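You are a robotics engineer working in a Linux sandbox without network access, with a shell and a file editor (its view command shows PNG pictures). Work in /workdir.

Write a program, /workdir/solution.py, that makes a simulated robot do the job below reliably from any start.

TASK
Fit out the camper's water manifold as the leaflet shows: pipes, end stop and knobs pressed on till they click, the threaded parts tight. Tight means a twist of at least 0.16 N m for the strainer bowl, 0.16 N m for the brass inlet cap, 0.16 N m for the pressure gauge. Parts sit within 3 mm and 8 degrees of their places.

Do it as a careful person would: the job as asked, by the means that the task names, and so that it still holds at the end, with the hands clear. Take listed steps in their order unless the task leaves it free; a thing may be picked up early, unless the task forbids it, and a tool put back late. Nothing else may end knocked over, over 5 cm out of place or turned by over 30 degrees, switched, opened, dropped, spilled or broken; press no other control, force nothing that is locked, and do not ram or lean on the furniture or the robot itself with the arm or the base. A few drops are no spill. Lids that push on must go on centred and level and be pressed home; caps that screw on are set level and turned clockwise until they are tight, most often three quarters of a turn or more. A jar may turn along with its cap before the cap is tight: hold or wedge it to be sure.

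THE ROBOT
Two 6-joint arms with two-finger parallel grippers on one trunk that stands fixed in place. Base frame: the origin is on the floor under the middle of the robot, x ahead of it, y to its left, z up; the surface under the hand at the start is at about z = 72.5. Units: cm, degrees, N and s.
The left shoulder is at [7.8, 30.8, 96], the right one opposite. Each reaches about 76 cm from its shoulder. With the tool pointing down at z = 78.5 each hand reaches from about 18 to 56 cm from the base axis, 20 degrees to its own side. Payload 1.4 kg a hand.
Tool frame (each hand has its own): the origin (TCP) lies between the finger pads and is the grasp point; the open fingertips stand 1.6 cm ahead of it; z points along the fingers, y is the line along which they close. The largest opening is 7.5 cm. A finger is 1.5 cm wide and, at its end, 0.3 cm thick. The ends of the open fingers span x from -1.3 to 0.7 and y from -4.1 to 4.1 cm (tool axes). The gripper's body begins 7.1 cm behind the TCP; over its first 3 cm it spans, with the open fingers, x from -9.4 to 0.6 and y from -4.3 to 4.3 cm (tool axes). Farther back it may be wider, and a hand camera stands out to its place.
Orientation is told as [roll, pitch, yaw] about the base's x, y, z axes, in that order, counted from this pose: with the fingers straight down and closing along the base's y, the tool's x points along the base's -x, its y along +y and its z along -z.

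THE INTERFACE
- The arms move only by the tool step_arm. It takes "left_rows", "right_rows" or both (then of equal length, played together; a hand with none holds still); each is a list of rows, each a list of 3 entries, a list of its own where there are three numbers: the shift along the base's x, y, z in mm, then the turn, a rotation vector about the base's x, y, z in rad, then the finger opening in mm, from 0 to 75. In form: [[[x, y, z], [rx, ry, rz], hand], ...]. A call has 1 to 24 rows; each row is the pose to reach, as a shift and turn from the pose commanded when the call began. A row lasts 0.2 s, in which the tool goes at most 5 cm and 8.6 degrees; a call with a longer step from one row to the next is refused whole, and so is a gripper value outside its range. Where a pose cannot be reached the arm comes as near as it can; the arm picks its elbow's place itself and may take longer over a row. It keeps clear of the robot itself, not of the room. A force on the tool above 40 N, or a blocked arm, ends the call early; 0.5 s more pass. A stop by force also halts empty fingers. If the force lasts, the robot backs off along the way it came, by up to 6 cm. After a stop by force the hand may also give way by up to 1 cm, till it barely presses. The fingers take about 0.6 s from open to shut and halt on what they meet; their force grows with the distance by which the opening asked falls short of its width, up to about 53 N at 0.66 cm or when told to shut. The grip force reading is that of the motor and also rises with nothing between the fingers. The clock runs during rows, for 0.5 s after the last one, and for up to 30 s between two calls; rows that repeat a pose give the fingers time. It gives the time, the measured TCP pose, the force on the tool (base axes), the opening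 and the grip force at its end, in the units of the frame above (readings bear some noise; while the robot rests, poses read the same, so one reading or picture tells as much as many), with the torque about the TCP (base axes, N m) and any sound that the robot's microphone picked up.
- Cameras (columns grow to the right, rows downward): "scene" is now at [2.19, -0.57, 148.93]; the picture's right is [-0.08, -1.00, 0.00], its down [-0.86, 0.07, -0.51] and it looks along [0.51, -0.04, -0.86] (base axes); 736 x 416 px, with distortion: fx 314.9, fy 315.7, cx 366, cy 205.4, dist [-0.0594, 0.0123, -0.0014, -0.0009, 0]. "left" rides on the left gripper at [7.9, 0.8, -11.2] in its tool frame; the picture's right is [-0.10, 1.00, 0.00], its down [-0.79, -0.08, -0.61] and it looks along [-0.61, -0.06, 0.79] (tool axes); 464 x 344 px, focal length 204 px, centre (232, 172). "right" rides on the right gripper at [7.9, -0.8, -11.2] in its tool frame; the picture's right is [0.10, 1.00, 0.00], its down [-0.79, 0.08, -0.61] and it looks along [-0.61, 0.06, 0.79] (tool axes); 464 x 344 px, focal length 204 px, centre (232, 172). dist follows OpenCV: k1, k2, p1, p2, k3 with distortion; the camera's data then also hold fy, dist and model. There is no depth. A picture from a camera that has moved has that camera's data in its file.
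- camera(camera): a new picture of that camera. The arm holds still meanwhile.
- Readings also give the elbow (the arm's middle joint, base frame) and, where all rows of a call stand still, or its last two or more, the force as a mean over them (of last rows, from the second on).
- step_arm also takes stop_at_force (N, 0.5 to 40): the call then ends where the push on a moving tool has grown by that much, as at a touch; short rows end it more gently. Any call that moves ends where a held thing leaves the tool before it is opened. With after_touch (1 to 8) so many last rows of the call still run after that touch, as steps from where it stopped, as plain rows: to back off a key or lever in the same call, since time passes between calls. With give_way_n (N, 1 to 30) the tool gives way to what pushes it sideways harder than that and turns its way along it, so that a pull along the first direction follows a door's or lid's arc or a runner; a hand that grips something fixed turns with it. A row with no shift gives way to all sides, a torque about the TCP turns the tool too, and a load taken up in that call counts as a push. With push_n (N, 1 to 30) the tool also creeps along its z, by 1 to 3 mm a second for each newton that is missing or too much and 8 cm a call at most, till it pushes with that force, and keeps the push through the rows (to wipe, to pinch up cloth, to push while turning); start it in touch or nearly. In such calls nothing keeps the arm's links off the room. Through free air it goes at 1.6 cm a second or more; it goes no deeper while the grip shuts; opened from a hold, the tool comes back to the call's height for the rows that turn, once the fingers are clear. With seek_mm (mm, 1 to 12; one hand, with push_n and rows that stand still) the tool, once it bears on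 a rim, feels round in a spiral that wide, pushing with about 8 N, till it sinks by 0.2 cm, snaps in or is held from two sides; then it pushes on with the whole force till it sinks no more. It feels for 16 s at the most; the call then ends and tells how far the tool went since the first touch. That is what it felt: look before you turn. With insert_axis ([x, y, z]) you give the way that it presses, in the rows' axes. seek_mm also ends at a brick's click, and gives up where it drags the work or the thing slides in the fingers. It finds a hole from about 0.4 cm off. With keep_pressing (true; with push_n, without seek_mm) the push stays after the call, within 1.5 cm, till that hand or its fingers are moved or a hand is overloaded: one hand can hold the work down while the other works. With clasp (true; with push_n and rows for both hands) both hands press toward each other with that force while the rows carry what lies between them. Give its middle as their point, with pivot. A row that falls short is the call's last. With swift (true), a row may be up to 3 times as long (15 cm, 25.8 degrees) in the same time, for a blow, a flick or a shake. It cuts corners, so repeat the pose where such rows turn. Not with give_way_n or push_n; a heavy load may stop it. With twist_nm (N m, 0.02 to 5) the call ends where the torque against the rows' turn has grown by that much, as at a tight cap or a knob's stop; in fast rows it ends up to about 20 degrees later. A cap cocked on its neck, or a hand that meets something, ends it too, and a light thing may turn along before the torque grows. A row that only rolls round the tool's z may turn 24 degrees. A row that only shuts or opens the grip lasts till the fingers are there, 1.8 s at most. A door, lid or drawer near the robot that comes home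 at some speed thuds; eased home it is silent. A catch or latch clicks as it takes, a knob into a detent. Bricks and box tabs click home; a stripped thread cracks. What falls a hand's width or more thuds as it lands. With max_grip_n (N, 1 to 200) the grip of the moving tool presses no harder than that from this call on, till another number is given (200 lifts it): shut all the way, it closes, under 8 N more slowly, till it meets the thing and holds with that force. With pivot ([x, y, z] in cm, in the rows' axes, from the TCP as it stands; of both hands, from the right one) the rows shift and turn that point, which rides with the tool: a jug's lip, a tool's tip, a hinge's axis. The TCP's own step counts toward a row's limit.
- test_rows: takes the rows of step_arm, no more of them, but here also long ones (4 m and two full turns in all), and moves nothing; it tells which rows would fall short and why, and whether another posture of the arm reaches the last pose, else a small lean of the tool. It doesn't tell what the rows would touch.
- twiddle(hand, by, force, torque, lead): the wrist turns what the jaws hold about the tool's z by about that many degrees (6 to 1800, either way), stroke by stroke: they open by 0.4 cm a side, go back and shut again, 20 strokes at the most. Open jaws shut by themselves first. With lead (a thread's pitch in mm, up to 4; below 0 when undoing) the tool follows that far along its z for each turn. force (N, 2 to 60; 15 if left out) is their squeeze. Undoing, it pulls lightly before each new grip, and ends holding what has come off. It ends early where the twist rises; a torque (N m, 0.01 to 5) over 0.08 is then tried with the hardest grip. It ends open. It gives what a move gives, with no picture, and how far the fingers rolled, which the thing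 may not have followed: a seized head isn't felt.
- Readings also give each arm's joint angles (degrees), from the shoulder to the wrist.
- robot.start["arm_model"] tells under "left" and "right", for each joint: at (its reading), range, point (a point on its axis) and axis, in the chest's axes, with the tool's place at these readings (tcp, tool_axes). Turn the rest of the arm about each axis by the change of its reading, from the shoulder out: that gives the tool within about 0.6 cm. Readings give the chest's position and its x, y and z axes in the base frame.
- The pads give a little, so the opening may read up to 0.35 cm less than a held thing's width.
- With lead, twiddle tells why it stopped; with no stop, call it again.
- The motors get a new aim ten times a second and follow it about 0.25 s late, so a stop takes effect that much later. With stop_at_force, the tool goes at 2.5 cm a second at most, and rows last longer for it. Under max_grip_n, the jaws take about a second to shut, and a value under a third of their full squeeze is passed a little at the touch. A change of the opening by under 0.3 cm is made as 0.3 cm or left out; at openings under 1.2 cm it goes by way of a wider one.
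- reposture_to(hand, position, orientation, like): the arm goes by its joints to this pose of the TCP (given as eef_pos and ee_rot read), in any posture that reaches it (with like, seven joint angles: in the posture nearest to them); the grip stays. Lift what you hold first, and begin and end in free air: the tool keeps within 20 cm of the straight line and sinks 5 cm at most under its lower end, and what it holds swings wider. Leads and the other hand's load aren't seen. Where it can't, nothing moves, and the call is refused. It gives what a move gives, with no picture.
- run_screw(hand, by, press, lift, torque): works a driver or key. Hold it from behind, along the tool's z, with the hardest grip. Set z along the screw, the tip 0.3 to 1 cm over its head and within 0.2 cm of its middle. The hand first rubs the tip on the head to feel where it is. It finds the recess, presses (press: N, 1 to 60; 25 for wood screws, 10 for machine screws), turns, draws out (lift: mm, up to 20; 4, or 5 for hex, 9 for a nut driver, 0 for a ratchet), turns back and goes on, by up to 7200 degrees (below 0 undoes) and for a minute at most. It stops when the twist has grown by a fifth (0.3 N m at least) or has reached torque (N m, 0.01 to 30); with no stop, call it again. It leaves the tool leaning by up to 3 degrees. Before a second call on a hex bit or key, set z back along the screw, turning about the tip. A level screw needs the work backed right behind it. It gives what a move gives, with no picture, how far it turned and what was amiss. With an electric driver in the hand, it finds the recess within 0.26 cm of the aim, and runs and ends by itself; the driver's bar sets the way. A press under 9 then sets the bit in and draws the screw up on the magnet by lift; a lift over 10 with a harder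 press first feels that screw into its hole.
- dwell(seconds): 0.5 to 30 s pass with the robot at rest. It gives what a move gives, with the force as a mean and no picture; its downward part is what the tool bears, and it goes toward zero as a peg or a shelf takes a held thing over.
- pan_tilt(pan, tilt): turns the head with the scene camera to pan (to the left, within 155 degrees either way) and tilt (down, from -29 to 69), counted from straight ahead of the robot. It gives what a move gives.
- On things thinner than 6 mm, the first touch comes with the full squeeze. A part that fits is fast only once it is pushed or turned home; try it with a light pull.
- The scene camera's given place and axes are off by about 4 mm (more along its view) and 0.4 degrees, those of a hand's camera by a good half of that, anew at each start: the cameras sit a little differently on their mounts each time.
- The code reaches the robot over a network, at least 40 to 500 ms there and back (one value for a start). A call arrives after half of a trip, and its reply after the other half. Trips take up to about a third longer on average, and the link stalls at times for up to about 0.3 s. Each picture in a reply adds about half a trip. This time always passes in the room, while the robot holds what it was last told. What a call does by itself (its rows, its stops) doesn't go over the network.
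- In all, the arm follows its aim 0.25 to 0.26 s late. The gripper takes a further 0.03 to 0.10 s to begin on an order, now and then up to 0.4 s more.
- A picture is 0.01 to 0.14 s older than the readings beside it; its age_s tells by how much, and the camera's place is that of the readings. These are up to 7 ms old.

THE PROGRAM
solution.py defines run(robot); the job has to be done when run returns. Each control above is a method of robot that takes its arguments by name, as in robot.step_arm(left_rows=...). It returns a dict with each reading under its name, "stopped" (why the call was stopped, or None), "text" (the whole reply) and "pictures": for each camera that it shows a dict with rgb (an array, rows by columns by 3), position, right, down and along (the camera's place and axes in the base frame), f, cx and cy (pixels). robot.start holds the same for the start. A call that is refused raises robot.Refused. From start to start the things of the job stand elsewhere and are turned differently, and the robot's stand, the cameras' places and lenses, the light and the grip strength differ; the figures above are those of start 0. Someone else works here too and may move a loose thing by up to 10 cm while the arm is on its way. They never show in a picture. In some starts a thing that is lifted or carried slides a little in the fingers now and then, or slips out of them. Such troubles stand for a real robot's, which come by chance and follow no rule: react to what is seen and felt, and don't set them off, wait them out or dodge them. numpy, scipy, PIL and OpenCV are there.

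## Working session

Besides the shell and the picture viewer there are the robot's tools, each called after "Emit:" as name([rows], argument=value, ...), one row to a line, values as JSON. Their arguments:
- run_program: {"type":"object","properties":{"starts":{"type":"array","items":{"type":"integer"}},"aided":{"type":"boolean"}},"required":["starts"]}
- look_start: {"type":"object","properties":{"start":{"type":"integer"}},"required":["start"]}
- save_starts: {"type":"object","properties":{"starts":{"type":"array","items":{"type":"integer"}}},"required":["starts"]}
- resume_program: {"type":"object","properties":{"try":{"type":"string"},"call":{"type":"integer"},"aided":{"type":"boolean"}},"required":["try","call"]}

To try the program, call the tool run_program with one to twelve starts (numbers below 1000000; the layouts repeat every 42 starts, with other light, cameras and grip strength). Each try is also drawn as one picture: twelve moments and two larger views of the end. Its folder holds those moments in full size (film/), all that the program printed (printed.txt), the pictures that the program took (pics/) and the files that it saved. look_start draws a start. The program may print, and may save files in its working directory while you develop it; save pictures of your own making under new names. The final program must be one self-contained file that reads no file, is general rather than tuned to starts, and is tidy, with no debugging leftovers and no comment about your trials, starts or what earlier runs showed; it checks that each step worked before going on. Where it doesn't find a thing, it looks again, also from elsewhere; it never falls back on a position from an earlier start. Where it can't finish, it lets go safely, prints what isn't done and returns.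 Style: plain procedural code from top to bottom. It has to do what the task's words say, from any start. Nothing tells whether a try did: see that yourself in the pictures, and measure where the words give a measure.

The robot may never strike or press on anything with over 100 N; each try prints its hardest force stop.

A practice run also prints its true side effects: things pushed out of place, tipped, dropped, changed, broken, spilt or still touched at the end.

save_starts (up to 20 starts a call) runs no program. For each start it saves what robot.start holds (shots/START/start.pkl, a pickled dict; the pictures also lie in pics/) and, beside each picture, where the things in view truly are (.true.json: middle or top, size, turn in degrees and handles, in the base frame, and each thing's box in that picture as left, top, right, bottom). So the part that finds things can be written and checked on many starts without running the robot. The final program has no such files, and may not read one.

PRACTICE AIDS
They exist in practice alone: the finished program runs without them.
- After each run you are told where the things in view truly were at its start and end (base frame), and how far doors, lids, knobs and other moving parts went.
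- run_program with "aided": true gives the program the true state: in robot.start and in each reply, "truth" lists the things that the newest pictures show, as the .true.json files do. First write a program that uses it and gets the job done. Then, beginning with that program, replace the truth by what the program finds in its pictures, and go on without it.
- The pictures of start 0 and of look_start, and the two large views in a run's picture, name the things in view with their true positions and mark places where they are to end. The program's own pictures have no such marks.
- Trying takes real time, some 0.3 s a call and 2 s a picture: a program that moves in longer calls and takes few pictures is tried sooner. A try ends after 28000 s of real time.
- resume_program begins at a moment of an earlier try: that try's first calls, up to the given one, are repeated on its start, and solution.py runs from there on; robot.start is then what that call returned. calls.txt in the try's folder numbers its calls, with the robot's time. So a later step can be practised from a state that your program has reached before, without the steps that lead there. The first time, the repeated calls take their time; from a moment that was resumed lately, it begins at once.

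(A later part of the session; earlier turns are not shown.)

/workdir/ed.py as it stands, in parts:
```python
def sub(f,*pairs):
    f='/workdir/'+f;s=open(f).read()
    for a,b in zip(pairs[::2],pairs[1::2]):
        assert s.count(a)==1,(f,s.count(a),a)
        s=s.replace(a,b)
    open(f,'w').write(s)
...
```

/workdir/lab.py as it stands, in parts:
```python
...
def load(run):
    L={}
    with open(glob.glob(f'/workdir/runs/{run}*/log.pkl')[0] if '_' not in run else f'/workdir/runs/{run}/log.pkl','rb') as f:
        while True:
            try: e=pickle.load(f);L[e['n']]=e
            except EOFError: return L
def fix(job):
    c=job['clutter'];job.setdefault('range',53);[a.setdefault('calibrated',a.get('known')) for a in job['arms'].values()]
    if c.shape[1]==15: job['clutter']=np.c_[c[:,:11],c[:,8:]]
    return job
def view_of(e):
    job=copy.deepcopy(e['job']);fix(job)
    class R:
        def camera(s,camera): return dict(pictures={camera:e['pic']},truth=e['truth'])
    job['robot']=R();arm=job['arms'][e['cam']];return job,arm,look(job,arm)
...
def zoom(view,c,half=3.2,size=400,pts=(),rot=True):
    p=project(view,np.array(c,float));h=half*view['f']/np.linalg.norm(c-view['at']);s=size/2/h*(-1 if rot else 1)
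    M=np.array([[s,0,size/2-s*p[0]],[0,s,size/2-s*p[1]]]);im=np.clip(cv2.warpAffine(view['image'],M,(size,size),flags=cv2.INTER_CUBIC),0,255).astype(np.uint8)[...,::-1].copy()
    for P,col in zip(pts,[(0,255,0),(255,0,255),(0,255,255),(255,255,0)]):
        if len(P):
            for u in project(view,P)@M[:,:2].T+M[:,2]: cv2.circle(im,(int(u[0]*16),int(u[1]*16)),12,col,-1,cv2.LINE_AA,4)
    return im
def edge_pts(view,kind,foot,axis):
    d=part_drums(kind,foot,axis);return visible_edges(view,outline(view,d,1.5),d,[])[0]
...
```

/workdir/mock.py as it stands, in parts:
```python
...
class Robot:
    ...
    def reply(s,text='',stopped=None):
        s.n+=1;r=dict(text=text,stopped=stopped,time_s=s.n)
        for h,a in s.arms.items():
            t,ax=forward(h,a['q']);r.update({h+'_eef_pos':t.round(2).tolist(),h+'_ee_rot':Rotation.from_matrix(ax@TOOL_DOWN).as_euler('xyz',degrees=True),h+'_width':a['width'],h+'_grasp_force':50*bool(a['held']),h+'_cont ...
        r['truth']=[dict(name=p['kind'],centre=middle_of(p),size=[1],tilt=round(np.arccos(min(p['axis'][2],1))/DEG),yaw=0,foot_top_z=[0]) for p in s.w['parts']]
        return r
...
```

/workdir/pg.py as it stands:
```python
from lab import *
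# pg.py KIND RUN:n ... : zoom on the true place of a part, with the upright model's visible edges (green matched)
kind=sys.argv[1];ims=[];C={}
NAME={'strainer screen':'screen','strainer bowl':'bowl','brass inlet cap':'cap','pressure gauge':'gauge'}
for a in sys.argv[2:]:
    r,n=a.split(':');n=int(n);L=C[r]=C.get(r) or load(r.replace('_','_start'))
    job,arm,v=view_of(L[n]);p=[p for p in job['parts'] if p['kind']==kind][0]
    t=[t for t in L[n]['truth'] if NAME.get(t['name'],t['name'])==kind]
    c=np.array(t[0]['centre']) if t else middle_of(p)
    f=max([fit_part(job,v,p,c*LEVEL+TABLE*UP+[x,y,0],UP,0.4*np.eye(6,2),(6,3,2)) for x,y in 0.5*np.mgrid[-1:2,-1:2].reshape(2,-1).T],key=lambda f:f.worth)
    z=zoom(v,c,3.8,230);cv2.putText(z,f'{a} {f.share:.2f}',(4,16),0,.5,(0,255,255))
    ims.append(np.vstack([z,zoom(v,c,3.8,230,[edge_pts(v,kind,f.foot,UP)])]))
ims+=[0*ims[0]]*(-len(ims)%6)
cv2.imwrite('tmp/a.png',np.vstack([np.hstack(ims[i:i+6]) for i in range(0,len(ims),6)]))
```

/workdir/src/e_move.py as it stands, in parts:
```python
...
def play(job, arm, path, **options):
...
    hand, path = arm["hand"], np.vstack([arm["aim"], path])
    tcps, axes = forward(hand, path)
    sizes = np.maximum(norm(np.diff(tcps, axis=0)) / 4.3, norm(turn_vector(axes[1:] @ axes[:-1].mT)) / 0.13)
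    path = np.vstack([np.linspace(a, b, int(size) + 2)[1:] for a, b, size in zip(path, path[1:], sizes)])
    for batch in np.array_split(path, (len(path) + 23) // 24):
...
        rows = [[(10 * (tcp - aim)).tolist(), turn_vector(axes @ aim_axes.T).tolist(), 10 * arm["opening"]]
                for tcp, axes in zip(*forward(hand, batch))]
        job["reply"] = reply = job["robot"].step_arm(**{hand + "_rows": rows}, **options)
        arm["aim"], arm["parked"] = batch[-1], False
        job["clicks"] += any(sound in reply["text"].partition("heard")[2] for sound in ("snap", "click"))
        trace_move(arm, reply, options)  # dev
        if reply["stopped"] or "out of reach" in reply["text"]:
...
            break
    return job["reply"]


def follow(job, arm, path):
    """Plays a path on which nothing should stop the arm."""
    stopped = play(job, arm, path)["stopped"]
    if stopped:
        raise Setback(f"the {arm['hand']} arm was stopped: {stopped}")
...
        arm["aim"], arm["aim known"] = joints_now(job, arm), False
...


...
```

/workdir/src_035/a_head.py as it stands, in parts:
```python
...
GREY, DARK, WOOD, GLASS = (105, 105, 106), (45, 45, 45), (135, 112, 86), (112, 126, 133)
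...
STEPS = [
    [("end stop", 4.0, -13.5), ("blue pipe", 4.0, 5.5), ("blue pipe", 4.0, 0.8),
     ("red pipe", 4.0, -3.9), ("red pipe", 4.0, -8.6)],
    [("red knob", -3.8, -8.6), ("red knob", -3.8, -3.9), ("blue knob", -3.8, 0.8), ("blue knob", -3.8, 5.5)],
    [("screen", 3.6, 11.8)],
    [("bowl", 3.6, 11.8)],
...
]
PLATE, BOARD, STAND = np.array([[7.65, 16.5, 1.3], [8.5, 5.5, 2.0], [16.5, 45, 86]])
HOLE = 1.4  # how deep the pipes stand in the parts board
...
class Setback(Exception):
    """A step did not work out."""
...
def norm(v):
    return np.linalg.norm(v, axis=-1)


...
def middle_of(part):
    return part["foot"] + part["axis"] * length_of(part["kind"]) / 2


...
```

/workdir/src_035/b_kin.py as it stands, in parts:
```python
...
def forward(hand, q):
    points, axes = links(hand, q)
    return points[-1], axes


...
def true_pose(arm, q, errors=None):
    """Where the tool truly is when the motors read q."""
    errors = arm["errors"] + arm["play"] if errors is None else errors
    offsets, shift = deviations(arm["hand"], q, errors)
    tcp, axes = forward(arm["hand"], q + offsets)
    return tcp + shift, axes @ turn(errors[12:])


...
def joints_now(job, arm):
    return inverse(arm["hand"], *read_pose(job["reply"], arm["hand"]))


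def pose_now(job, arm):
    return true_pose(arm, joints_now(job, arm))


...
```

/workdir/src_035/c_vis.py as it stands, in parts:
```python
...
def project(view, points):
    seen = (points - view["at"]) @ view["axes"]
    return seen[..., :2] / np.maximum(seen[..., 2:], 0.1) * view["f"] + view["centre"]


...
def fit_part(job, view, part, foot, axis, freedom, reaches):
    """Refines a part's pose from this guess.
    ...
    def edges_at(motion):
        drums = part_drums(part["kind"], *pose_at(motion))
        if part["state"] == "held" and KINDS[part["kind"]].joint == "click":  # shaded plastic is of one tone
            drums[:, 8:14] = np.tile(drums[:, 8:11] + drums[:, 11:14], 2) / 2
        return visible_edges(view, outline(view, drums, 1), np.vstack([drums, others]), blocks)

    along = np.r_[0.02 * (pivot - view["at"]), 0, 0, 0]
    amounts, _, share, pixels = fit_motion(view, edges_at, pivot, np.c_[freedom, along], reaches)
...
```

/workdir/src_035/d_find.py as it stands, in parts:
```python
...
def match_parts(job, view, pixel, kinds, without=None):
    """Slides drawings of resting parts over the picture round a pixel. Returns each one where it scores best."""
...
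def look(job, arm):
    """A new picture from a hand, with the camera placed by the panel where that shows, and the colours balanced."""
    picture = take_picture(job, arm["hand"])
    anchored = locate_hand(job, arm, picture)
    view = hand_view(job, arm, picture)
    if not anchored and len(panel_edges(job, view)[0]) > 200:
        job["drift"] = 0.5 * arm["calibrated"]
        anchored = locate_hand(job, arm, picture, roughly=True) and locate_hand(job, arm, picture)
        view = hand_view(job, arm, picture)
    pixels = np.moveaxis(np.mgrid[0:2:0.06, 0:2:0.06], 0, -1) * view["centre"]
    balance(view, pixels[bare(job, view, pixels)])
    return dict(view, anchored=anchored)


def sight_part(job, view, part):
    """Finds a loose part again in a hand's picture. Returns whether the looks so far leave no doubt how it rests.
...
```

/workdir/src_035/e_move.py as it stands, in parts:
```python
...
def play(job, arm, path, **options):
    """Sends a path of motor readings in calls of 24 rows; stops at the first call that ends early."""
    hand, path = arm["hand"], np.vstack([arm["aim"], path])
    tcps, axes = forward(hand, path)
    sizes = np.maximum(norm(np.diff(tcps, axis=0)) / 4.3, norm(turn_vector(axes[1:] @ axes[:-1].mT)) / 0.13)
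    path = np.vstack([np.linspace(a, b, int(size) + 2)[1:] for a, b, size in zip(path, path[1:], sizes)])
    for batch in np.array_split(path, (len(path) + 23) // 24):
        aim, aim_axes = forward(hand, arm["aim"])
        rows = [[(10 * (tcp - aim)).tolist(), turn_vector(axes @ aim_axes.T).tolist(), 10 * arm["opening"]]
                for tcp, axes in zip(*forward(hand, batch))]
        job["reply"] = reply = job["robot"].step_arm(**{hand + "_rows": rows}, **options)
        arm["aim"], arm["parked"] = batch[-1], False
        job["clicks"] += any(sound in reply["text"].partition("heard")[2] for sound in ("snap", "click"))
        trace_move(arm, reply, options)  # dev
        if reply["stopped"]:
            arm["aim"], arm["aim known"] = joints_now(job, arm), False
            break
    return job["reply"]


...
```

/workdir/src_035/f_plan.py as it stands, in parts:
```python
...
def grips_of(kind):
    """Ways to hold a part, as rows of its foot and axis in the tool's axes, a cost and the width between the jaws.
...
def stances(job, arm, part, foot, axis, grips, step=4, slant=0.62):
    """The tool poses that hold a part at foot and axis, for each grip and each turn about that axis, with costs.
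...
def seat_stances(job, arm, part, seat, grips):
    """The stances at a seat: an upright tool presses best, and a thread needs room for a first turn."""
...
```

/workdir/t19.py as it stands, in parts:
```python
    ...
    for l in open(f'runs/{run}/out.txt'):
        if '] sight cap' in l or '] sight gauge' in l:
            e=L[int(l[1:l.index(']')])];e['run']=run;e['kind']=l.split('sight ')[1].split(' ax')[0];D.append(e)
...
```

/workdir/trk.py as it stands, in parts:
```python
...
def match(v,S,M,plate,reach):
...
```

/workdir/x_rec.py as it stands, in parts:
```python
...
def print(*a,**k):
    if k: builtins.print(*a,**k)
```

```bash
cd /workdir && cp -r src src_035 && python - <<'E'
from ed import *
sub('src/e_move.py',
'''    """Sends a path of motor readings in calls of 24 rows; stops at the first call that ends early."""''',
'''    """Sends a path of motor readings in calls of 24 rows; stops at the first call that is stopped or falls short."""''',
'''        aim, aim_axes = forward(hand, arm["aim"])
''','''        (aim, aim_axes), lead = forward(hand, arm["aim"]), arm["aim"] - joints_now(job, arm)
''',
'''        if reply["stopped"]:
            arm["aim"], arm["aim known"] = joints_now(job, arm), False
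''','''        if reply["stopped"] or "out of reach" in reply["text"]:
            arm["aim"], arm["aim known"] = joints_now(job, arm) + (0 if reply["stopped"] else lead), False
''',
'''        raise Setback(f"the {arm['hand']} arm was stopped: {stopped}")
''','''        raise Setback(f"the {arm['hand']} arm was stopped: {stopped}")
    if norm(pose_now(job, arm)[0] - true_pose(arm, path[-1])[0]) > 5:
        arm["aim"], arm["aim known"] = joints_now(job, arm), False
        raise Setback(f"the {arm['hand']} arm did not get where it was sent")
''')
E
cat > t45.py <<'E'
from lab import *
seen=set()
for r in sorted(glob.glob('runs/0[23][1389]_start*/log.pkl')+glob.glob('runs/035_start*/log.pkl'),reverse=True):
    r=r.split('/')[1];lay=int(r.split('start')[1])%42
    if lay in seen: continue
    with open(f'runs/{r}/log.pkl','rb') as f:
        for _ in range(14):
            e=pickle.load(f)
            job=fix(e['job'])
            if all(a['calibrated'] for a in job['arms'].values()): break
    seen.add(lay);job.setdefault('failed',[])
    for p in job['parts']:
        if middle_of(p)[0]<33 and p['state']=='loose':
            seat=[s for st in STEPS for s in st if s[0]==p['kind']][0];o=[]
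            grips=grips_of(p['kind']);arms=list(job['arms'].values())
            for s in (16.5,18):
                STAND[0]=s
                at_seat=np.array([seat_stances(job,a,p,seat,grips)[0].min(1) for a in arms])
                at_rest=grips[:,6]+[stances(job,a,p,p['foot'],p['axis'],grips)[0].min(1) for a in arms]
                o+=[round(at_rest.min(),1),round((at_rest+at_seat).min(),1)]
            print(r,p['kind'],middle_of(p)[:2].round(1),round(p['axis'][2],1),*o,flush=True)
print(sorted(seen))
E
OMP_NUM_THREADS=1 timeout 550 python t45.py
```

```text
035_start437 bowl [30.5  1.9] 1.0 0.1 1.2 0.1 1.2
035_start437 gauge [ 26.8 -33.2] 1.0 0.2 0.3 0.3 0.4
035_start437 blue knob [30.6 19.4] 1.0 0.2 1.6 0.2 1.6
035_start1035 blue knob [32.1 26.3] 1.0 0.2 1.1 0.2 1.1
035_start1035 cap [ 32.3 -11.7] 1.0 1.2 2.1 1.2 2.1
035_start1034 red knob [30.7 23.4] 1.0 0.2 3.5 0.2 3.5
035_start1031 cap [30.2  7.4] 1.0 1.2 1.6 1.2 1.6
035_start1031 red knob [32.9 49.5] 1.0 0.1 0.5 0.1 0.5
035_start1020 cap [ 31.3 -10.1] 1.0 1.3 1.9 1.3 1.9
035_start1015 gauge [31.7 -8.9] 1.0 0.1 0.3 0.1 0.3
035_start1015 red knob [30.7 16. ] 1.0 0.2 1.3 0.2 1.3
035_start1015 red knob [32.9 37. ] 1.0 0.2 1.7 0.2 1.7
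031_start72 blue knob [32.1 18.2] 1.0 0.2 1.4 0.2 1.4
031_start72 screen [29.8 29.3] 1.0 0.2 2.0 0.2 2.1
031_start63 screen [29.1 26.4] 1.0 0.2 1.0 0.2 1.1
031_start39 blue knob [28.4 15. ] 1.0 0.2 0.6 0.2 0.6
031_start38 cap [27.   4.2] 1.0 1.3 1.4 1.3 1.4
031_start38 blue knob [28.9 26.1] 1.0 0.2 0.5 0.2 0.5
031_start38 screen [31.7  9.6] 1.0 0.1 0.8 0.1 0.8
031_start36 screen [28.3 19.3] 1.0 0.2 1.2 0.2 1.2
029_start74 cap [32.2  6.9] 1.0 1.3 1.7 1.3 1.7
029_start73 gauge [29.2 -2.6] 1.0 0.1 0.4 0.1 0.4
029_start73 cap [32.5  7.2] 1.0 1.3 1.5 1.3 1.5
029_start73 blue knob [30.1 52.5] 1.0 0.1 0.3 0.1 0.3
029_start70 gauge [ 32.2 -23.9] 1.0 0.2 0.3 0.2 0.3
029_start70 red knob [28.2 17.7] 1.0 0.2 1.0 0.2 1.0
029_start70 cap [30. -1.] 1.0 1.2 1.6 1.2 1.6
029_start67 bowl [31.7 16. ] 1.0 0.2 0.6 0.2 0.6
029_start67 gauge [31.4 -3.4] 1.0 0.2 0.5 0.2 0.5
029_start67 blue knob [28.7 25.1] 1.0 0.2 0.4 0.2 0.5
029_start62 red knob [29.7 30.1] 1.0 0.2 5.3 0.2 5.3
029_start62 red knob [32.1 14.8] 1.0 0.2 1.1 0.2 1.1
028_start19 red knob [27.2 38.1] 1.0 0.2 2.0 0.2 2.0
028_start15 gauge [ 31.  -30.3] 1.0 0.2 0.4 0.2 0.4
023_start3 blue knob [30.4 29.3] 1.0 0.2 0.5 0.2 0.5
023_start22 cap [ 30.5 -37.4] 1.0 1.3 6.4 1.3 6.4
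023_start22 red knob [32.6 16.1] 1.0 0.2 1.6 0.2 1.6
023_start22 screen [30.1 40. ] 1.0 0.2 0.9 0.2 0.9
023_start22 blue pipe [ 32.8 -22. ] 1.0 0.2 3.8 0.2 3.8
023_start0 cap [33.  -7.2] 1.0 1.2 1.9 1.2 1.9
021_start5 cap [32.4 17.1] 1.0 1.3 1.5 1.3 1.5
021_start5 red knob [31.7 46. ] 1.0 0.1 0.8 0.1 0.8
021_start5 screen [27.5 23.2] 1.0 0.2 0.8 0.2 0.8
[0, 1, 2, 3, 4, 5, 6, 7, 8, 9, 10, 11, 12, 13, 14, 15, 16, 17, 18, 19, 20, 21, 22, 23, 24, 25, 26, 27, 28, 29, 30, 31, 32, 33, 34, 35, 36, 37, 38, 39]
```

```bash
cd /workdir && sed -i 's/\[16.5, 45, 86\]/[18, 45, 86]/' src/a_head.py && grep -n STAND src/*.py | cut -c1-160; sh w.sh 031_start36 325 372 | cut -c1-220
```

```text
src/a_head.py:70:PLATE, BOARD, STAND = np.array([[7.65, 16.5, 1.3], [8.5, 5.5, 2.0], [18, 45, 86]])
src/e_move.py:27:    for planes, _ in blocks + [block(box_corners(np.zeros(3), np.eye(3), STAND), DARK)]:
[332] >> {} ['heard: snap'] [44.82, 8.39, 79.74] F [-0.1, 1.3, 19.6] M [-0.06, -0.04, 0.01] w 2.83 56.2
[332] pressed 22.5 1 [-3.86 3.03 -3.98] [-0.1, 1.3, 19.6]
[336] SITS blue knob ax [0.2 1.4] 0.77 [-0.39 0.54 0.27] | err [10.5 2.6 0.] tilt 0 77.3
[336] PLAN ('screen', 3.6, 11.8) left phi 16 y 0.0 pad 0.29 pick 0.5 total 0.94 from [28.31 19.3] to None
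[339] sight screen ax [-0.5 0.6] 0.64 0.74 False margin 0.51 | err [14. 1.8 1.3] tilt 0 72.5
[343] settle [3.69 2.15 4.92] 0.2 59.47
[344] low screen ax [-0.9 0.6] 0.73 by [-0.06 0.86 2.1] 0.0 | err [13.8 2.7 3.4] tilt 0 72.5
[345] settle [3.06 3.26 4.23] 0.2 59.53
[346] settle [3.16 4. 1.79] 0.19 59.53
[347] settle [4.33 3.32 1.78] 0.18 59.53
[347] SETBACK the hand does not get down to the screen
[351] PLAN ('screen', 3.6, 11.8) left phi 16 y 0.0 pad 0.29 pick 0.93 total 1.51 from [28.31 19.3] to None
[355] sight screen ax [-0.3 -0.1] 0.63 0.63 True margin 0.28 | err [11.3 4.5 -0.1] tilt 0 72.5
[359] low screen ax [1. 0.] 0.51 by [0.02 -1.44 1.23] 0.0 | err [11.7 3.2 1.2] tilt 0 72.5
[366] load screen ax [-0.7 0.6] 0.67 slid [0.5 -0.14 -0.33] | err [10.3 1.7 0.4] tilt 0 80.0
[369] load screen ax [-1.5 0.6] 0.65 slid [-0.22 -0.11 -0.91] | err [10.4 1.4 1.6] tilt 1 78.8
[372] entered 2 [-0.82 -0.45 -11.96]
```

```bash
cd /workdir && grep -H "sight gauge" runs/035*/out.txt runs/031*/out.txt | sed 's/runs\///; s/_start/_/; s/\/out.txt:\[/:/; s/\] sight gauge//' | cut -c1-140 | head -70
```

```text
035_1010:515 ax [2.2 0.9] 0.34 0.54 False margin 0.06 | err [-1.6 -4.3 -0.9] tilt 0 72.5 yaw -115.0
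035_1010:521 ax [2.1 0.3] 0.38 0.53 False margin 0.12 | err [-1.  -2.6 -1.4] tilt 0 72.5 yaw -115.0
035_1012:517 ax [-0.7  0.2] 0.87 0.53 True margin 0.09 | err [5.5 2.5 0.4] tilt 0 72.5 yaw -152.0
035_1012:520 ax [-2.1 -1. ] 0.87 0.6 True margin 0.37 | err [ 6.8  2.1 -0.1] tilt 0 72.5 yaw -152.0
035_1012:523 ax [-0.2 -1. ] 0.84 0.53 True margin 0.63 | err [5.8 2.9 0.2] tilt 0 72.5 yaw -152.0
035_1015:473 ax [-1.7 -0. ] 0.88 0.52 False margin 0.05 | err [-6.5 -3.5 -0.2] tilt 0 72.5 yaw -69.0
035_1015:476 ax [-1.9  0.6] 0.87 0.61 True margin 0.28 | err [-5.8 -7.6 -0.2] tilt 0 72.5 yaw -69.0
035_1015:479 ax [-1.4 -0.2] 0.87 0.43 False margin 0.33 | err [-6.  -5.1 -0.2] tilt 0 72.5 yaw -69.0
035_1016:508 ax [-1.4  1.5] 0.65 0.47 False margin 0.19 | err [  0.4 -10.   -1. ] tilt 0 72.5 yaw 73.0
035_1018:485 ax [-0.3  1.8] 0.85 0.6 False margin 0.15 | err [-5.2 -6.   0.4] tilt 0 72.5 yaw -130.0
035_1020:506 ax [-0.2  0.5] 0.75 0.54 True margin 0.09 | err [-5.  -3.2 -0.2] tilt 0 72.5 yaw 156.0
035_1020:509 ax [-1.7  1.3] 0.81 0.58 False margin 0.19 | err [-6.9 -4.1 -1. ] tilt 0 72.5 yaw 156.0
035_1020:512 ax [-0.6 -1. ] 0.77 0.56 True margin 0.33 | err [-6.5 -4.   0.3] tilt 0 72.5 yaw 156.0
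035_1031:493 ax [-0.1 -1. ] 0.79 0.5 False margin 0.08 | err [-0.9 -1.  -0.3] tilt 0 72.5 yaw 119.0
035_1031:496 ax [-0.2 -0.4] 0.68 0.6 False margin 0.4 | err [-0.9 -1.4 -0.3] tilt 0 72.5 yaw 119.0
035_1031:499 ax [-0.7 -1.2] 0.81 0.53 True margin 0.64 | err [-0.4 -0.1  0.2] tilt 0 72.5 yaw 119.0
035_1034:450 ax [-0.4  0.1] 0.82 0.5 True margin 0.09 | err [ 6.7 -6.  -0.2] tilt 0 72.5 yaw -14.0
035_1034:453 ax [-0.8 -1. ] 0.81 0.59 False margin 0.27 | err [ 5.2 -5.1 -1.2] tilt 0 72.5 yaw -14.0
035_1034:456 ax [-0.7 -0.1] 0.8 0.56 False margin 0.35 | err [ 7.8 -5.5 -1.5] tilt 0 72.5 yaw -14.0
035_1035:499 ax [-0.1  1.6] 0.83 0.57 False margin 0.25 | err [ 0.7  5.2 -0.6] tilt 0 72.5 yaw 123.0
035_1041:510 ax [ 0. -0.] 0.84 0.54 False margin 0.09 | err [-4.3 -2.4 -1.6] tilt 0 72.5 yaw 170.0
035_1041:513 ax [-1.2  0.5] 0.83 0.59 False margin 0.31 | err [-7.7 -0.5 -1.1] tilt 0 72.5 yaw 170.0
035_1041:516 ax [-0.6  1.2] 0.84 0.52 False margin 0.52 | err [-6.5 -0.7  0.5] tilt 0 72.5 yaw 170.0
035_422:501 ax [-0.1 -0.7] 0.57 0.38 False margin 0.12 | err [-6.  -8.8 -0.3] tilt 0 72.5 yaw -115.0
035_422:515 ax [-1.7 -0.8] 0.45 0.44 True margin 0.21 | err [-5.9 -4.3 -0.5] tilt 0 72.5 yaw -115.0
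035_422:518 ax [-1.7  0.1] 0.42 0.46 True margin 0.37 | err [-6.2 -3.9 -0.5] tilt 0 72.5 yaw -115.0
035_437:504 ax [-0.55  0.44  0.71] 0.69 0.71 False margin 0.05 | err [12.6 -8.  -2.1] tilt 0 72.5 yaw -47.0
035_437:507 ax [-1.2 -0. ] 0.72 0.49 False margin 0.03 | err [ 1.8  2.3 -0.3] tilt 0 72.5 yaw -47.0
035_437:510 ax [-0.61 -0.36  0.71] 0.68 0.69 False margin 0.02 | err [13.6  9.7 -2.3] tilt 0 72.5 yaw -47.0
035_437:513 ax [-0.56 -0.44  0.7 ] 0.71 0.71 False margin 0.11 | err [12.9 10.8 -2.8] tilt 0 72.5 yaw -47.0
035_437:559 ax [ 0.  -1.3] 0.84 0.5 True margin 0.01 | err [1.9 3.2 0.2] tilt 0 72.5 yaw -55.0
035_437:562 ax [-1.2  0.2] 0.81 0.5 True margin 0.12 | err [1.3 0.4 0.1] tilt 0 72.5 yaw -55.0
035_437:565 ax [ 0.1 -1.6] 0.83 0.58 False margin 0.24 | err [2.8 3.6 0.1] tilt 0 72.5 yaw -55.0
031_118:528 ax [-1.   -0.06 -0.02] 0.65 0.55 True margin 0.0 | err [8.8 3.8 3.4] tilt 0 72.5 yaw -135.0
031_118:531 ax [-0.2 -0.3] 0.71 0.54 False margin 0.25 | err [-5.2  3.8 -0.4] tilt 0 72.5 yaw -135.0
031_118:534 ax [0.8 0.1] 0.68 0.53 False margin 0.4 | err [-4.5  3.6 -0.1] tilt 0 72.5 yaw -135.0
031_35:493 ax [-0.2  1.9] 0.84 0.59 True margin 0.29 | err [0.2 6.7 0.7] tilt 0 72.5 yaw -180.0
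031_36:490 ax [-0.2  0.7] 0.76 0.54 False margin 0.07 | err [ 8.4  0.5 -2.5] tilt 0 72.5 yaw -38.0
031_36:493 ax [-0.  -1.1] 0.73 0.51 False margin 0.21 | err [ 6.3  2.2 -0.7] tilt 0 72.5 yaw -38.0
031_36:496 ax [-0.4  0.7] 0.78 0.54 False margin 0.26 | err [ 8.4  1.  -2.3] tilt 0 72.5 yaw -38.0
031_38:502 ax [0.2 1.1] 0.82 0.58 False margin 0.14 | err [-6.  10.7 -0.5] tilt 0 72.5 yaw -107.0
031_38:505 ax [0.  0.9] 0.72 0.52 False margin 0.43 | err [-5.7  9.6 -0.1] tilt 0 72.5 yaw -107.0
031_38:508 ax [-0.4  0.8] 0.82 0.56 False margin 0.63 | err [-5.8  9.6 -0.7] tilt 0 72.5 yaw -107.0
031_39:483 ax [-0.6  0.1] 0.75 0.55 False margin 0.04 | err [ 3.5  8.3 -1.3] tilt 0 72.5 yaw 90.0
031_39:486 ax [-0.3 -1.2] 0.79 0.6 False margin 0.12 | err [ 1.3  7.6 -1. ] tilt 0 72.5 yaw 90.0
031_39:489 ax [-0.4  0.7] 0.75 0.56 False margin 0.19 | err [ 3.   7.6 -1.1] tilt 0 72.5 yaw 90.0
031_43:500 ax [-1.3 -0.7] 0.8 0.52 True margin 0.06 | err [0.2 0.3 0.6] tilt 0 72.5 yaw -78.0
031_43:503 ax [ 0.1 -1.7] 0.82 0.64 True margin 0.35 | err [ 0.9  1.2 -0.2] tilt 0 72.5 yaw -78.0
031_43:506 ax [-1.5 -0.3] 0.81 0.54 True margin 0.51 | err [0.8 0.6 0.6] tilt 0 72.5 yaw -78.0
031_46:564 ax [-1.7 -0.4] 0.82 0.53 True margin 0.04 | err [-1.2 -2.1  0.5] tilt 0 72.5 yaw -152.0
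031_46:567 ax [-2.5 -0.8] 0.77 0.64 True margin 0.39 | err [-0.9 -2.8  0.1] tilt 0 72.5 yaw -152.0
031_46:570 ax [ 0.  -1.7] 0.81 0.59 True margin 0.62 | err [-0.6 -1.4  0.1] tilt 0 72.5 yaw -152.0
031_58:523 ax [-1.7  0.7] 0.85 0.53 False margin 0.06 | err [0.7 6.7 0.6] tilt 0 72.5 yaw 136.0
031_58:526 ax [ 0.8 -1.8] 0.86 0.56 True margin 0.29 | err [-1.1  6.9 -0.1] tilt 0 72.5 yaw 136.0
031_58:529 ax [-1.3  0.5] 0.86 0.53 False margin 0.43 | err [0.4 6.6 0.5] tilt 0 72.5 yaw 136.0
031_60:558 ax [-2.  -0.3] 0.84 0.52 False margin 0.29 | err [ -1.4 -13.1   0.3] tilt 0 72.5 yaw -19.0
031_63:485 ax [ 0.1 -1.2] 0.85 0.54 True margin 0.03 | err [ 0.5 -6.5  0.2] tilt 0 72.5 yaw 111.0
031_63:488 ax [-0.6 -1.8] 0.85 0.62 True margin 0.28 | err [-1.3 -5.8 -0.2] tilt 0 72.5 yaw 111.0
031_63:491 ax [-0.9 -1.3] 0.85 0.51 True margin 0.39 | err [ 0.1 -5.8 -0. ] tilt 0 72.5 yaw 111.0
031_72:471 ax [-0.4  0.5] 0.84 0.55 False margin 0.32 | err [-3.9  0.4 -0.1] tilt 0 72.5 yaw -72.0
031_75:517 ax [-1.1 -0.1] 0.82 0.49 False margin 0.09 | err [-5.3 -4.  -0.2] tilt 0 72.5 yaw 170.0
031_75:520 ax [-1.6 -0.9] 0.82 0.58 False margin 0.34 | err [-3.9 -2.2 -1.1] tilt 0 72.5 yaw 170.0
031_75:523 ax [-0.1  1.3] 0.82 0.56 False margin 0.57 | err [-6.  -3.2  0.8] tilt 0 72.5 yaw 170.0
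```

```bash
cd /workdir && grep -H "sight gauge" runs/0[23]*/out.txt | grep -v "tilt 0 " | sed 's/runs\///; s/_start/_/; s/\/out.txt:\[/:/; s/\] sight gauge//' | cut -c1-140 | head -30; OMP_NUM_THREADS=1 python pg.py gauge 035_437:504 035_437:510 035_1012:517 031_63:485 035_1010:499 035_422:493 035_1010:515 031_118:528 035_1016:508 031_39:483 035_1035:499 031_60:558
```

```text
021_27:492 ax [ 0.68 -0.22  0.7 ] 0.35 0.05 False | err [-23.9  -0.5  -2.2] tilt 180 72.5 yaw 54.0
021_27:507 ax [ 0.49 -0.53  0.69] 0.36 0.08 False | err [-20.7   3.1  -2.3] tilt 180 72.5 yaw 54.0
021_3:459 ax [-0.4  0.2] 0.78 0.48 False | err [-15.4  -9.2  -1.4] tilt 46 71.1 yaw 28.0
021_3:462 ax [0.39 0.61 0.69] 0.47 0.12 False | err [ -8.9 -12.   -0.1] tilt 46 71.1 yaw 28.0
021_3:469 ax [-0.4 -0. ] 0.78 0.48 False | err [-15.   -9.2  -1.3] tilt 46 71.1 yaw 28.0
021_3:472 ax [0.07 0.72 0.7 ] 0.44 0.18 False | err [-13.4  -6.4   0.6] tilt 46 71.1 yaw 28.0
021_3:480 ax [-0.4  0.1] 0.78 0.48 False | err [-15.1  -9.1  -1.2] tilt 46 71.1 yaw 28.0
021_3:483 ax [0.46 0.56 0.69] 0.48 0.25 True | err [-12.5  -9.6   0.2] tilt 46 71.1 yaw 28.0
021_3:486 ax [-0.   0.2] 0.74 0.5 False | err [-16.9  -9.1  -1.2] tilt 46 71.1 yaw 28.0
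021_3:489 ax [ 0.7  -0.18  0.69] 0.48 0.16 True | err [ -9.5 -11.3   1. ] tilt 46 71.1 yaw 28.0
021_3:496 ax [-0.2 -0.1] 0.79 0.47 False | err [-15.7  -9.4  -1.6] tilt 46 71.1 yaw 28.0
021_3:499 ax [0.35 0.63 0.69] 0.47 0.2 True | err [-12.6 -15.5   0.2] tilt 46 71.1 yaw 28.0
021_3:506 ax [-0.4  0. ] 0.76 0.5 False | err [-15.7  -9.7  -1.4] tilt 46 71.1 yaw 28.0
021_3:509 ax [0.96 0.28 0.  ] 0.48 0.18 False | err [-23.3  -9.6   2.4] tilt 46 71.1 yaw 28.0
021_3:516 ax [-0.3  0.2] 0.77 0.5 False | err [-16.5  -9.5  -1.7] tilt 46 71.1 yaw 28.0
021_3:519 ax [ 0.52 -0.5   0.7 ] 0.58 0.39 False | err [-23.2  -2.   -1.3] tilt 46 71.1 yaw 28.0
021_3:522 ax [-0.5 -0.4] 0.83 0.49 True | err [-17.7  -8.7   0.7] tilt 46 71.1 yaw 28.0
021_3:525 ax [ 0.62 -0.35  0.7 ] 0.47 0.43 False | err [-23.9  -3.2   0.5] tilt 46 71.1 yaw 28.0
021_3:528 ax [ 0.1 -0.3] 0.78 0.47 True | err [-18.1  -8.6   0.4] tilt 46 71.1 yaw 28.0
021_3:531 ax [ 0.55 -0.46  0.7 ] 0.47 0.36 False | err [-24.6  -2.1   1. ] tilt 46 71.1 yaw 28.0
021_3:534 ax [-0.4 -0.3] 0.83 0.5 True | err [-17.8  -8.7   0.5] tilt 46 71.1 yaw 28.0
021_3:537 ax [ 0.55 -0.45  0.7 ] 0.45 0.51 False | err [-23.3  -2.4  -1.2] tilt 46 71.1 yaw 28.0
021_37:489 ax [0.27 0.67 0.69] 0.54 0.29 False | err [-7.3 -0.2 -2.8] tilt 92 72.1 yaw 115.0
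021_37:492 ax [-0.97 -0.24 -0.05] 0.41 0.52 False | err [1.5 4.6 0.6] tilt 92 72.1 yaw 115.0
021_37:495 ax [0.69 0.21 0.69] 0.57 0.32 True | err [-10.4   3.7  -6.1] tilt 92 72.1 yaw 115.0
021_37:498 ax [-0.97 -0.23 -0.05] 0.43 0.59 False | err [-0.3  5.7  1. ] tilt 92 72.1 yaw 115.0
021_37:501 ax [0.69 0.21 0.69] 0.56 0.32 True | err [-10.5   3.5  -6.4] tilt 92 72.1 yaw 115.0
021_37:504 ax [-0.97 -0.23 -0.04] 0.43 0.54 False | err [-0.7  4.8  0.9] tilt 92 72.1 yaw 115.0
021_37:508 ax [0.7  0.18 0.69] 0.59 0.38 True | err [-10.3   4.   -6.3] tilt 92 72.1 yaw 115.0
021_37:512 ax [-0.97 -0.23 -0.04] 0.42 0.59 False | err [-0.3  5.5  1. ] tilt 92 72.1 yaw 115.0
```

View /workdir/tmp/a.png

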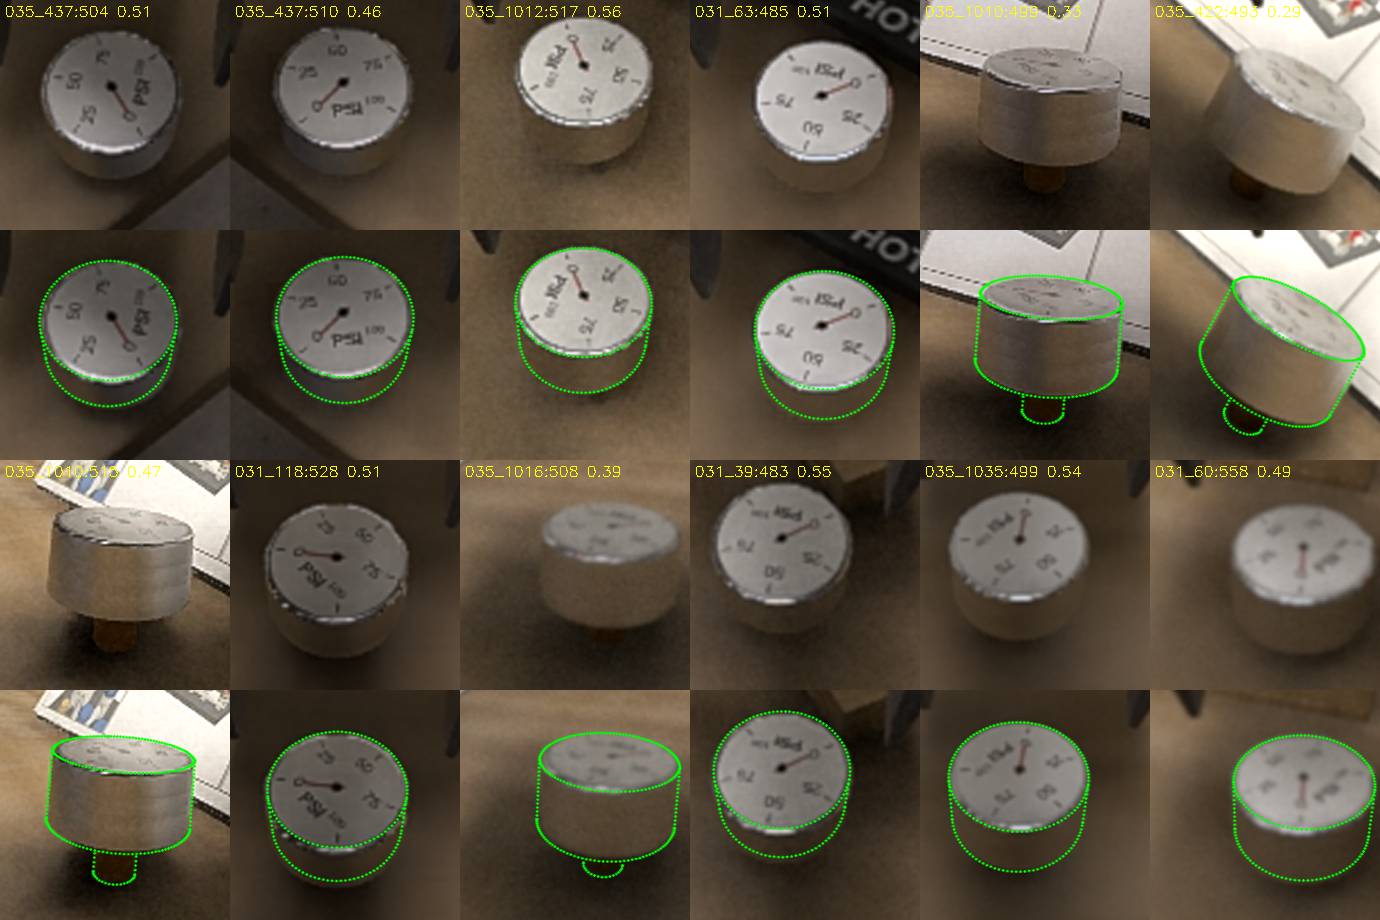

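```bash
cd /workdir && cat > t46.py <<'E'
from lab import *
import re
# collects gauge views
out=[]
for f in sorted(glob.glob('runs/02[1-9]_start*/out.txt')+glob.glob('runs/03*_start*/out.txt')):
    r=f.split('/')[1];ns=[]
    for l in open(f):
        m=re.match(r'\[(\d+)\] (sight gauge|low gauge|SETBACK.*gauge (is not where|has another))',l)
        if m: ns.append((int(m[1]),m[2][:3]))
    if not ns: continue
    L=load(r);k=0
    for n,tag in ns:
        if n not in L: continue
        e=L[n];t=[t for t in e['truth'] or [] if t['name']=='pressure gauge']
        if not t: continue
        if t[0]['tilt']<5 and r[:3] not in('031','035') and tag!='SET': continue
        out.append((r,n,tag,e))
    del L
pickle.dump(out,open('tmp/gauge.pkl','wb'))
import collections
print(collections.Counter((r,[t for t in e['truth'] if t['name']=='pressure gauge'][0]['tilt']) for r,n,tag,e in out))
E
OMP_NUM_THREADS=1 timeout 550 python t46.py; ls -la tmp/gauge.pkl
```

```text
Counter({('021_start37', 92): 29, ('021_start3', 46): 25, ('035_start437', 0): 9, ('021_start27', 180): 8, ('035_start422', 0): 6, ('035_start1010', 0): 5, ('025_start19', 180): 4, ('025_start33', 46): 4, ('031_start118', 0): 4, ('031_start36', 0): 4, ('031_start38', 0): 4, ('031_start39', 0): 4, ('031_start43', 0): 4, ('031_start46', 0): 4, ('031_start58', 0): 4, ('031_start63', 0): 4, ('031_start75', 0): 4, ('035_start1012', 0): 4, ('035_start1015', 0): 4, ('035_start1020', 0): 4, ('035_start1031', 0): 4, ('035_start1034', 0): 4, ('035_start1041', 0): 4, ('023_start3', 46): 3, ('025_start19', 92): 3, ('028_start14', 180): 3, ('023_start37', 92): 2, ('025_start21', 92): 2, ('025_start33', 92): 2, ('025_start9', 92): 2, ('028_start14', 92): 2, ('031_start35', 0): 2, ('031_start60', 0): 2, ('031_start72', 0): 2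, ('035_start1016', 0): 2, ('035_start1018', 0): 2, ('035_start1035', 0): 2, ('022_start2', 0): 1, ('023_start2', 0): 1})
-rw-r--r-- 1 agent agent 94178453 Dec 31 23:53 tmp/gauge.pkl
```

```bash
cd /workdir && python - <<'E'
from ed import *
sub('src/c_vis.py',
'''            drums[:, 8:14] = np.tile(drums[:, 8:11] + drums[:, 11:14], 2) / 2
''','''            drums[:, 8:14] = np.tile(drums[:, 8:11] + drums[:, 11:14], 2) / 2
        if part["state"] == "loose" and part["kind"] == "gauge" and MIRROR:  # its steel mirrors the table
            drums[1, 11:14] = MIRROR
''')
E
cat > t47.py <<'E'
from lab import *
import lab,collections
G=pickle.load(open('tmp/gauge.pkl','rb'))
lab.MIRROR=eval(sys.argv[1])
got=[]
def tr(job,tag,part,foot,axis,*more): got.append((axis,more))
lab.tr=tr
R=collections.defaultdict(list)
for r,n,tag,e in G:
    if tag=='low': continue
    if r=='021_start37' and n>520 or r=='021_start3' and n>500: continue
    try: job,arm,v=view_of(e)
    except Exception as x: print(r,n,repr(x));continue
    t=[t for t in e['truth'] if t['name']=='pressure gauge'][0]
    p=[p for p in job['parts'] if p['kind']=='gauge'][0];p['votes']=[];got.clear()
    try: sight_part(job,v,p)
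    except Setback as s: pass
    if got:
        ax,m=got[0];ok=abs(np.degrees(np.arccos(np.clip(ax[2],-1,1)))-t['tilt'])<15
        R[t['tilt']].append((r[:4]+r[9:]+f':{n}',ok,m[1],m[4]))
    else: R[t['tilt']].append((r[:4]+r[9:]+f':{n}',None,0,0))
for k,v in R.items():
    g=[x for x in v if x[1]]
    print(k,len(v),'ok',len(g),'share',np.percentile([x[2] for x in g],[0,10,50]) if g else '','margin',np.percentile([x[3] for x in g],[0,10,25,50]) if g else '','\n  wrong',[(x[0],round(x[3],2)) for x in v if x[1]==False],'\n  none',[x[0] for x in v if x[1] is None])
E
export OMP_NUM_THREADS=1; (python t47.py None > tmp/o1.txt 2>&1 &  python t47.py WOOD > tmp/o2.txt 2>&1; wait); cat tmp/o1.txt tmp/o2.txt | sed 's/np.float64//g'
```

```text
180 13 ok 9 share [0.34 0.49 0.54] margin [0.14 0.17 0.18 0.2 ] 
  wrong [('025_19:438', (0.09)), ('025_19:442', (0.03))] 
  none ['021_27:485', '028_14:508']
46 19 ok 13 share [0.56 0.64 0.72] margin [0.01 0.02 0.04 0.06] 
  wrong [('021_3:459', (0.1)), ('021_3:469', (0.09)), ('021_3:480', (0.08)), ('021_3:486', (0.13)), ('021_3:496', (0.11)), ('023_3:492', (0.02))] 
  none []
92 17 ok 16 share [0.43 0.55 0.66] margin [0.14 0.17 0.18 0.22] 
  wrong [] 
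  none ['025_19:462']
0 69 ok 58 share [0.38 0.49 0.54] margin [0.01 0.05 0.06 0.09] 
  wrong [('031_118:528', (0.0)), ('035_437:504', (0.05)), ('035_437:507', (0.02)), ('035_437:510', (0.04)), ('035_437:513', (0.1))] 
  none ['022_2:50', '023_2:458', '035_1010:499', '035_1010:507', '035_422:493', '035_422:507']
180 13 ok 9 share [0.47 0.57 0.77] margin [0.16 0.18 0.19 0.21] 
  wrong [('025_19:438', (0.09)), ('025_19:442', (0.03))] 
  none ['021_27:485', '028_14:508']
46 19 ok 14 share [0.64 0.73 0.84] margin [0.   0.03 0.03 0.06] 
  wrong [('021_3:459', (0.05)), ('021_3:469', (0.04)), ('021_3:480', (0.03)), ('021_3:486', (0.06)), ('021_3:496', (0.05))] 
  none []
92 17 ok 16 share [0.43 0.59 0.67] margin [0.12 0.15 0.17 0.22] 
  wrong [] 
  none ['025_19:462']
0 69 ok 62 share [0.35 0.64 0.81] margin [0.01 0.08 0.11 0.14] 
  wrong [('035_437:513', (0.02))] 
  none ['022_2:50', '023_2:458', '035_1010:499', '035_1010:507', '035_422:493', '035_422:507']
```

```bash
cd /workdir && cat > t48.py <<'E'
from lab import *
import lab,collections
G=pickle.load(open('tmp/gauge.pkl','rb'))
rng=np.random.default_rng(0)
def mo(job,view,part,foot):
    fits=[fit_part(job,view,part,foot+[x,y,0],part["axis"],0.4*np.eye(6,2),(6,3,2)) for x,y in 0.8*np.mgrid[-2:3,-2:3].reshape(2,-1).T]
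    return max(fits,key=lambda f:f.worth)
o=[];ims=[]
for r,n,tag,e in G:
    t=[t for t in e['truth'] if t['name']=='pressure gauge'][0]
    if tag=='low' and r[:3] in('031','035'):
        job,arm,v=view_of(e);p=[p for p in job['parts'] if p['kind']=='gauge'][0];foot,depth=p['seen']
        fr=np.c_[np.diag([0.13, 0.13, 0.1, 0.02, 0.02, 0.07]), depth];F=[]
        for lab.MIRROR in (None,WOOD): F.append(fit_part(job,v,p,foot,p['axis'],fr,(7,4,2)))
        o.append(f'{F[0].share:.2f}>{F[1].share:.2f} d{10*norm(F[0].foot-F[1].foot):.1f};')
    elif r.split('start')[1] in('2','1010','422') :
        lab.MIRROR=WOOD
        job,arm,v=view_of(e);p=[p for p in job['parts'] if p['kind']=='gauge'][0]
        f=mo(job,v,p,p['foot']);fa=[mo(job,v,p,p['foot']+d) for d in ([0,7,0],[0,-7,0],[-6,0,0])]
        w=match_parts(job,v,project(v,middle_of(p)),['gauge'],p)
        print(r,n,tag,'anch',v['anchored'],'prior',p['foot'],p['axis'],'true',t['centre'],'fit',f.foot[:2],round(f.share,2),round(f.worth,1),'false',[(round(g.share,2),round(float(g.worth),1)) for g in fa],'col',w and round(w[0]['score'],2))
        ims.append(zoom(v,middle_of(p),7,340,[edge_pts(v,'gauge',f.foot,f.axis),edge_pts(v,'gauge',p['foot'],p['axis'])]))
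print(*o)
ims+=[0*ims[0]]*(-len(ims)%4)
cv2.imwrite('tmp/a.png',np.vstack([np.hstack(ims[i:i+4]) for i in range(0,len(ims),4)]))
E
OMP_NUM_THREADS=1 python t48.py
```

```text
022_start2 50 SET anch False prior [69.57 -9.7  72.5 ] [0. 0. 1.] true [69.6, -9.3, 74.2] fit [ 68.55 -10.25] 0.29 -2.4 false [(0.34, -2.0), (0.05, -3.3), (0.08, -1.0)] col 0.34
023_start2 458 SET anch False prior [69.31 -9.69 72.5 ] [0. 0. 1.] true [69.6, -9.3, 74.2] fit [69.02 -9.87] 0.37 -1.3 false [(0.28, -3.2), (0.05, -2.7), (0.04, -1.5)] col []
035_start1010 499 SET anch False prior [69.29 -9.68 72.5 ] [0. 0. 1.] true [69.6, -9.3, 74.2] fit [69.28 -9.96] 0.44 -0.2 false [(0.35, -1.9), (0.29, -1.3), (0.0, -1.3)] col []
035_start1010 507 SET anch False prior [69.56 -9.7  72.5 ] [0. 0. 1.] true [69.6, -9.3, 74.2] fit [69.26 -9.8 ] 0.48 0.5 false [(0.34, -2.3), (0.35, -0.7), (0.02, -2.2)] col []
035_start1010 515 sig anch False prior [69.56 -9.69 72.5 ] [0. 0. 1.] true [69.6, -9.3, 74.2] fit [69.43 -9.92] 0.48 0.6 false [(0.32, -2.6), (0.36, -0.7), (0.07, -3.4)] col 0.34
035_start1010 521 sig anch False prior [69.37 -9.76 72.5 ] [0.04 0.02 1.  ] true [69.6, -9.3, 74.2] fit [ 69.13 -10.11] 0.48 0.6 false [(0.29, -3.0), (0.0, -0.7), (0.01, -2.9)] col 0.4
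035_start422 493 SET anch False prior [ 72.03 -10.32  72.92] [-0.71  0.    0.71] true [69.6, -9.3, 74.2] fit [ 71.3  -10.95] 0.16 -4.3 false [(0.09, -3.5), (0.02, -1.9), (0.01, -2.0)] col []
035_start422 501 sig anch False prior [ 72.03 -10.32  72.92] [-0.71  0.    0.71] true [69.6, -9.3, 74.2] fit [ 71.02 -10.53] 0.24 -3.0 false [(0.01, -3.0), (0.04, -1.2), (0.01, -3.9)] col 0.59
035_start422 507 SET anch False prior [ 69.01 -10.16  72.5 ] [-0.   -0.01  1.  ] true [69.6, -9.3, 74.2] fit [ 68.67 -10.17] 0.31 -2.2 false [(0.25, -3.8), (0.06, -2.9), (0.0, -1.4)] col []
035_start422 515 sig anch True prior [ 69.07 -10.18  72.5 ] [0. 0. 1.] true [69.6, -9.3, 74.2] fit [ 68.7  -10.23] 0.35 -1.9 false [(0.23, -4.2), (0.27, -0.6), (0.14, -3.2)] col 0.46
035_start422 518 sig anch True prior [69.06 -9.71 72.5 ] [-0.03 -0.01  1.  ] true [69.6, -9.3, 74.2] fit [69.33 -9.57] 0.35 -2.0 false [(0.23, -3.9), (0.0, -0.9), (0.17, -2.9)] col 0.44
0.61>0.95 d0.1; 0.53>0.81 d0.2; 0.54>0.82 d0.0; 0.54>0.73 d0.3; 0.59>0.88 d0.1; 0.49>0.78 d0.0; 0.48>0.74 d0.1; 0.50>0.80 d0.0; 0.43>0.69 d0.2; 0.52>0.75 d0.1; 0.28>0.42 d0.5; 0.55>0.87 d0.1; 0.75>0.74 d0.6; 0.58>0.81 d0.4; 0.53>0.80 d0.2; 0.39>0.24 d4.3; 0.47>0.72 d0.2; 0.51>0.76 d0.2; 0.57>0.93 d0.0; 0.40>0.64 d0.2; 0.52>0.86 d0.1; 0.56>0.84 d0.1; 0.72>0.72 d0.6; 0.25>0.25 d0.0; 0.51>0.80 d0.0;
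```

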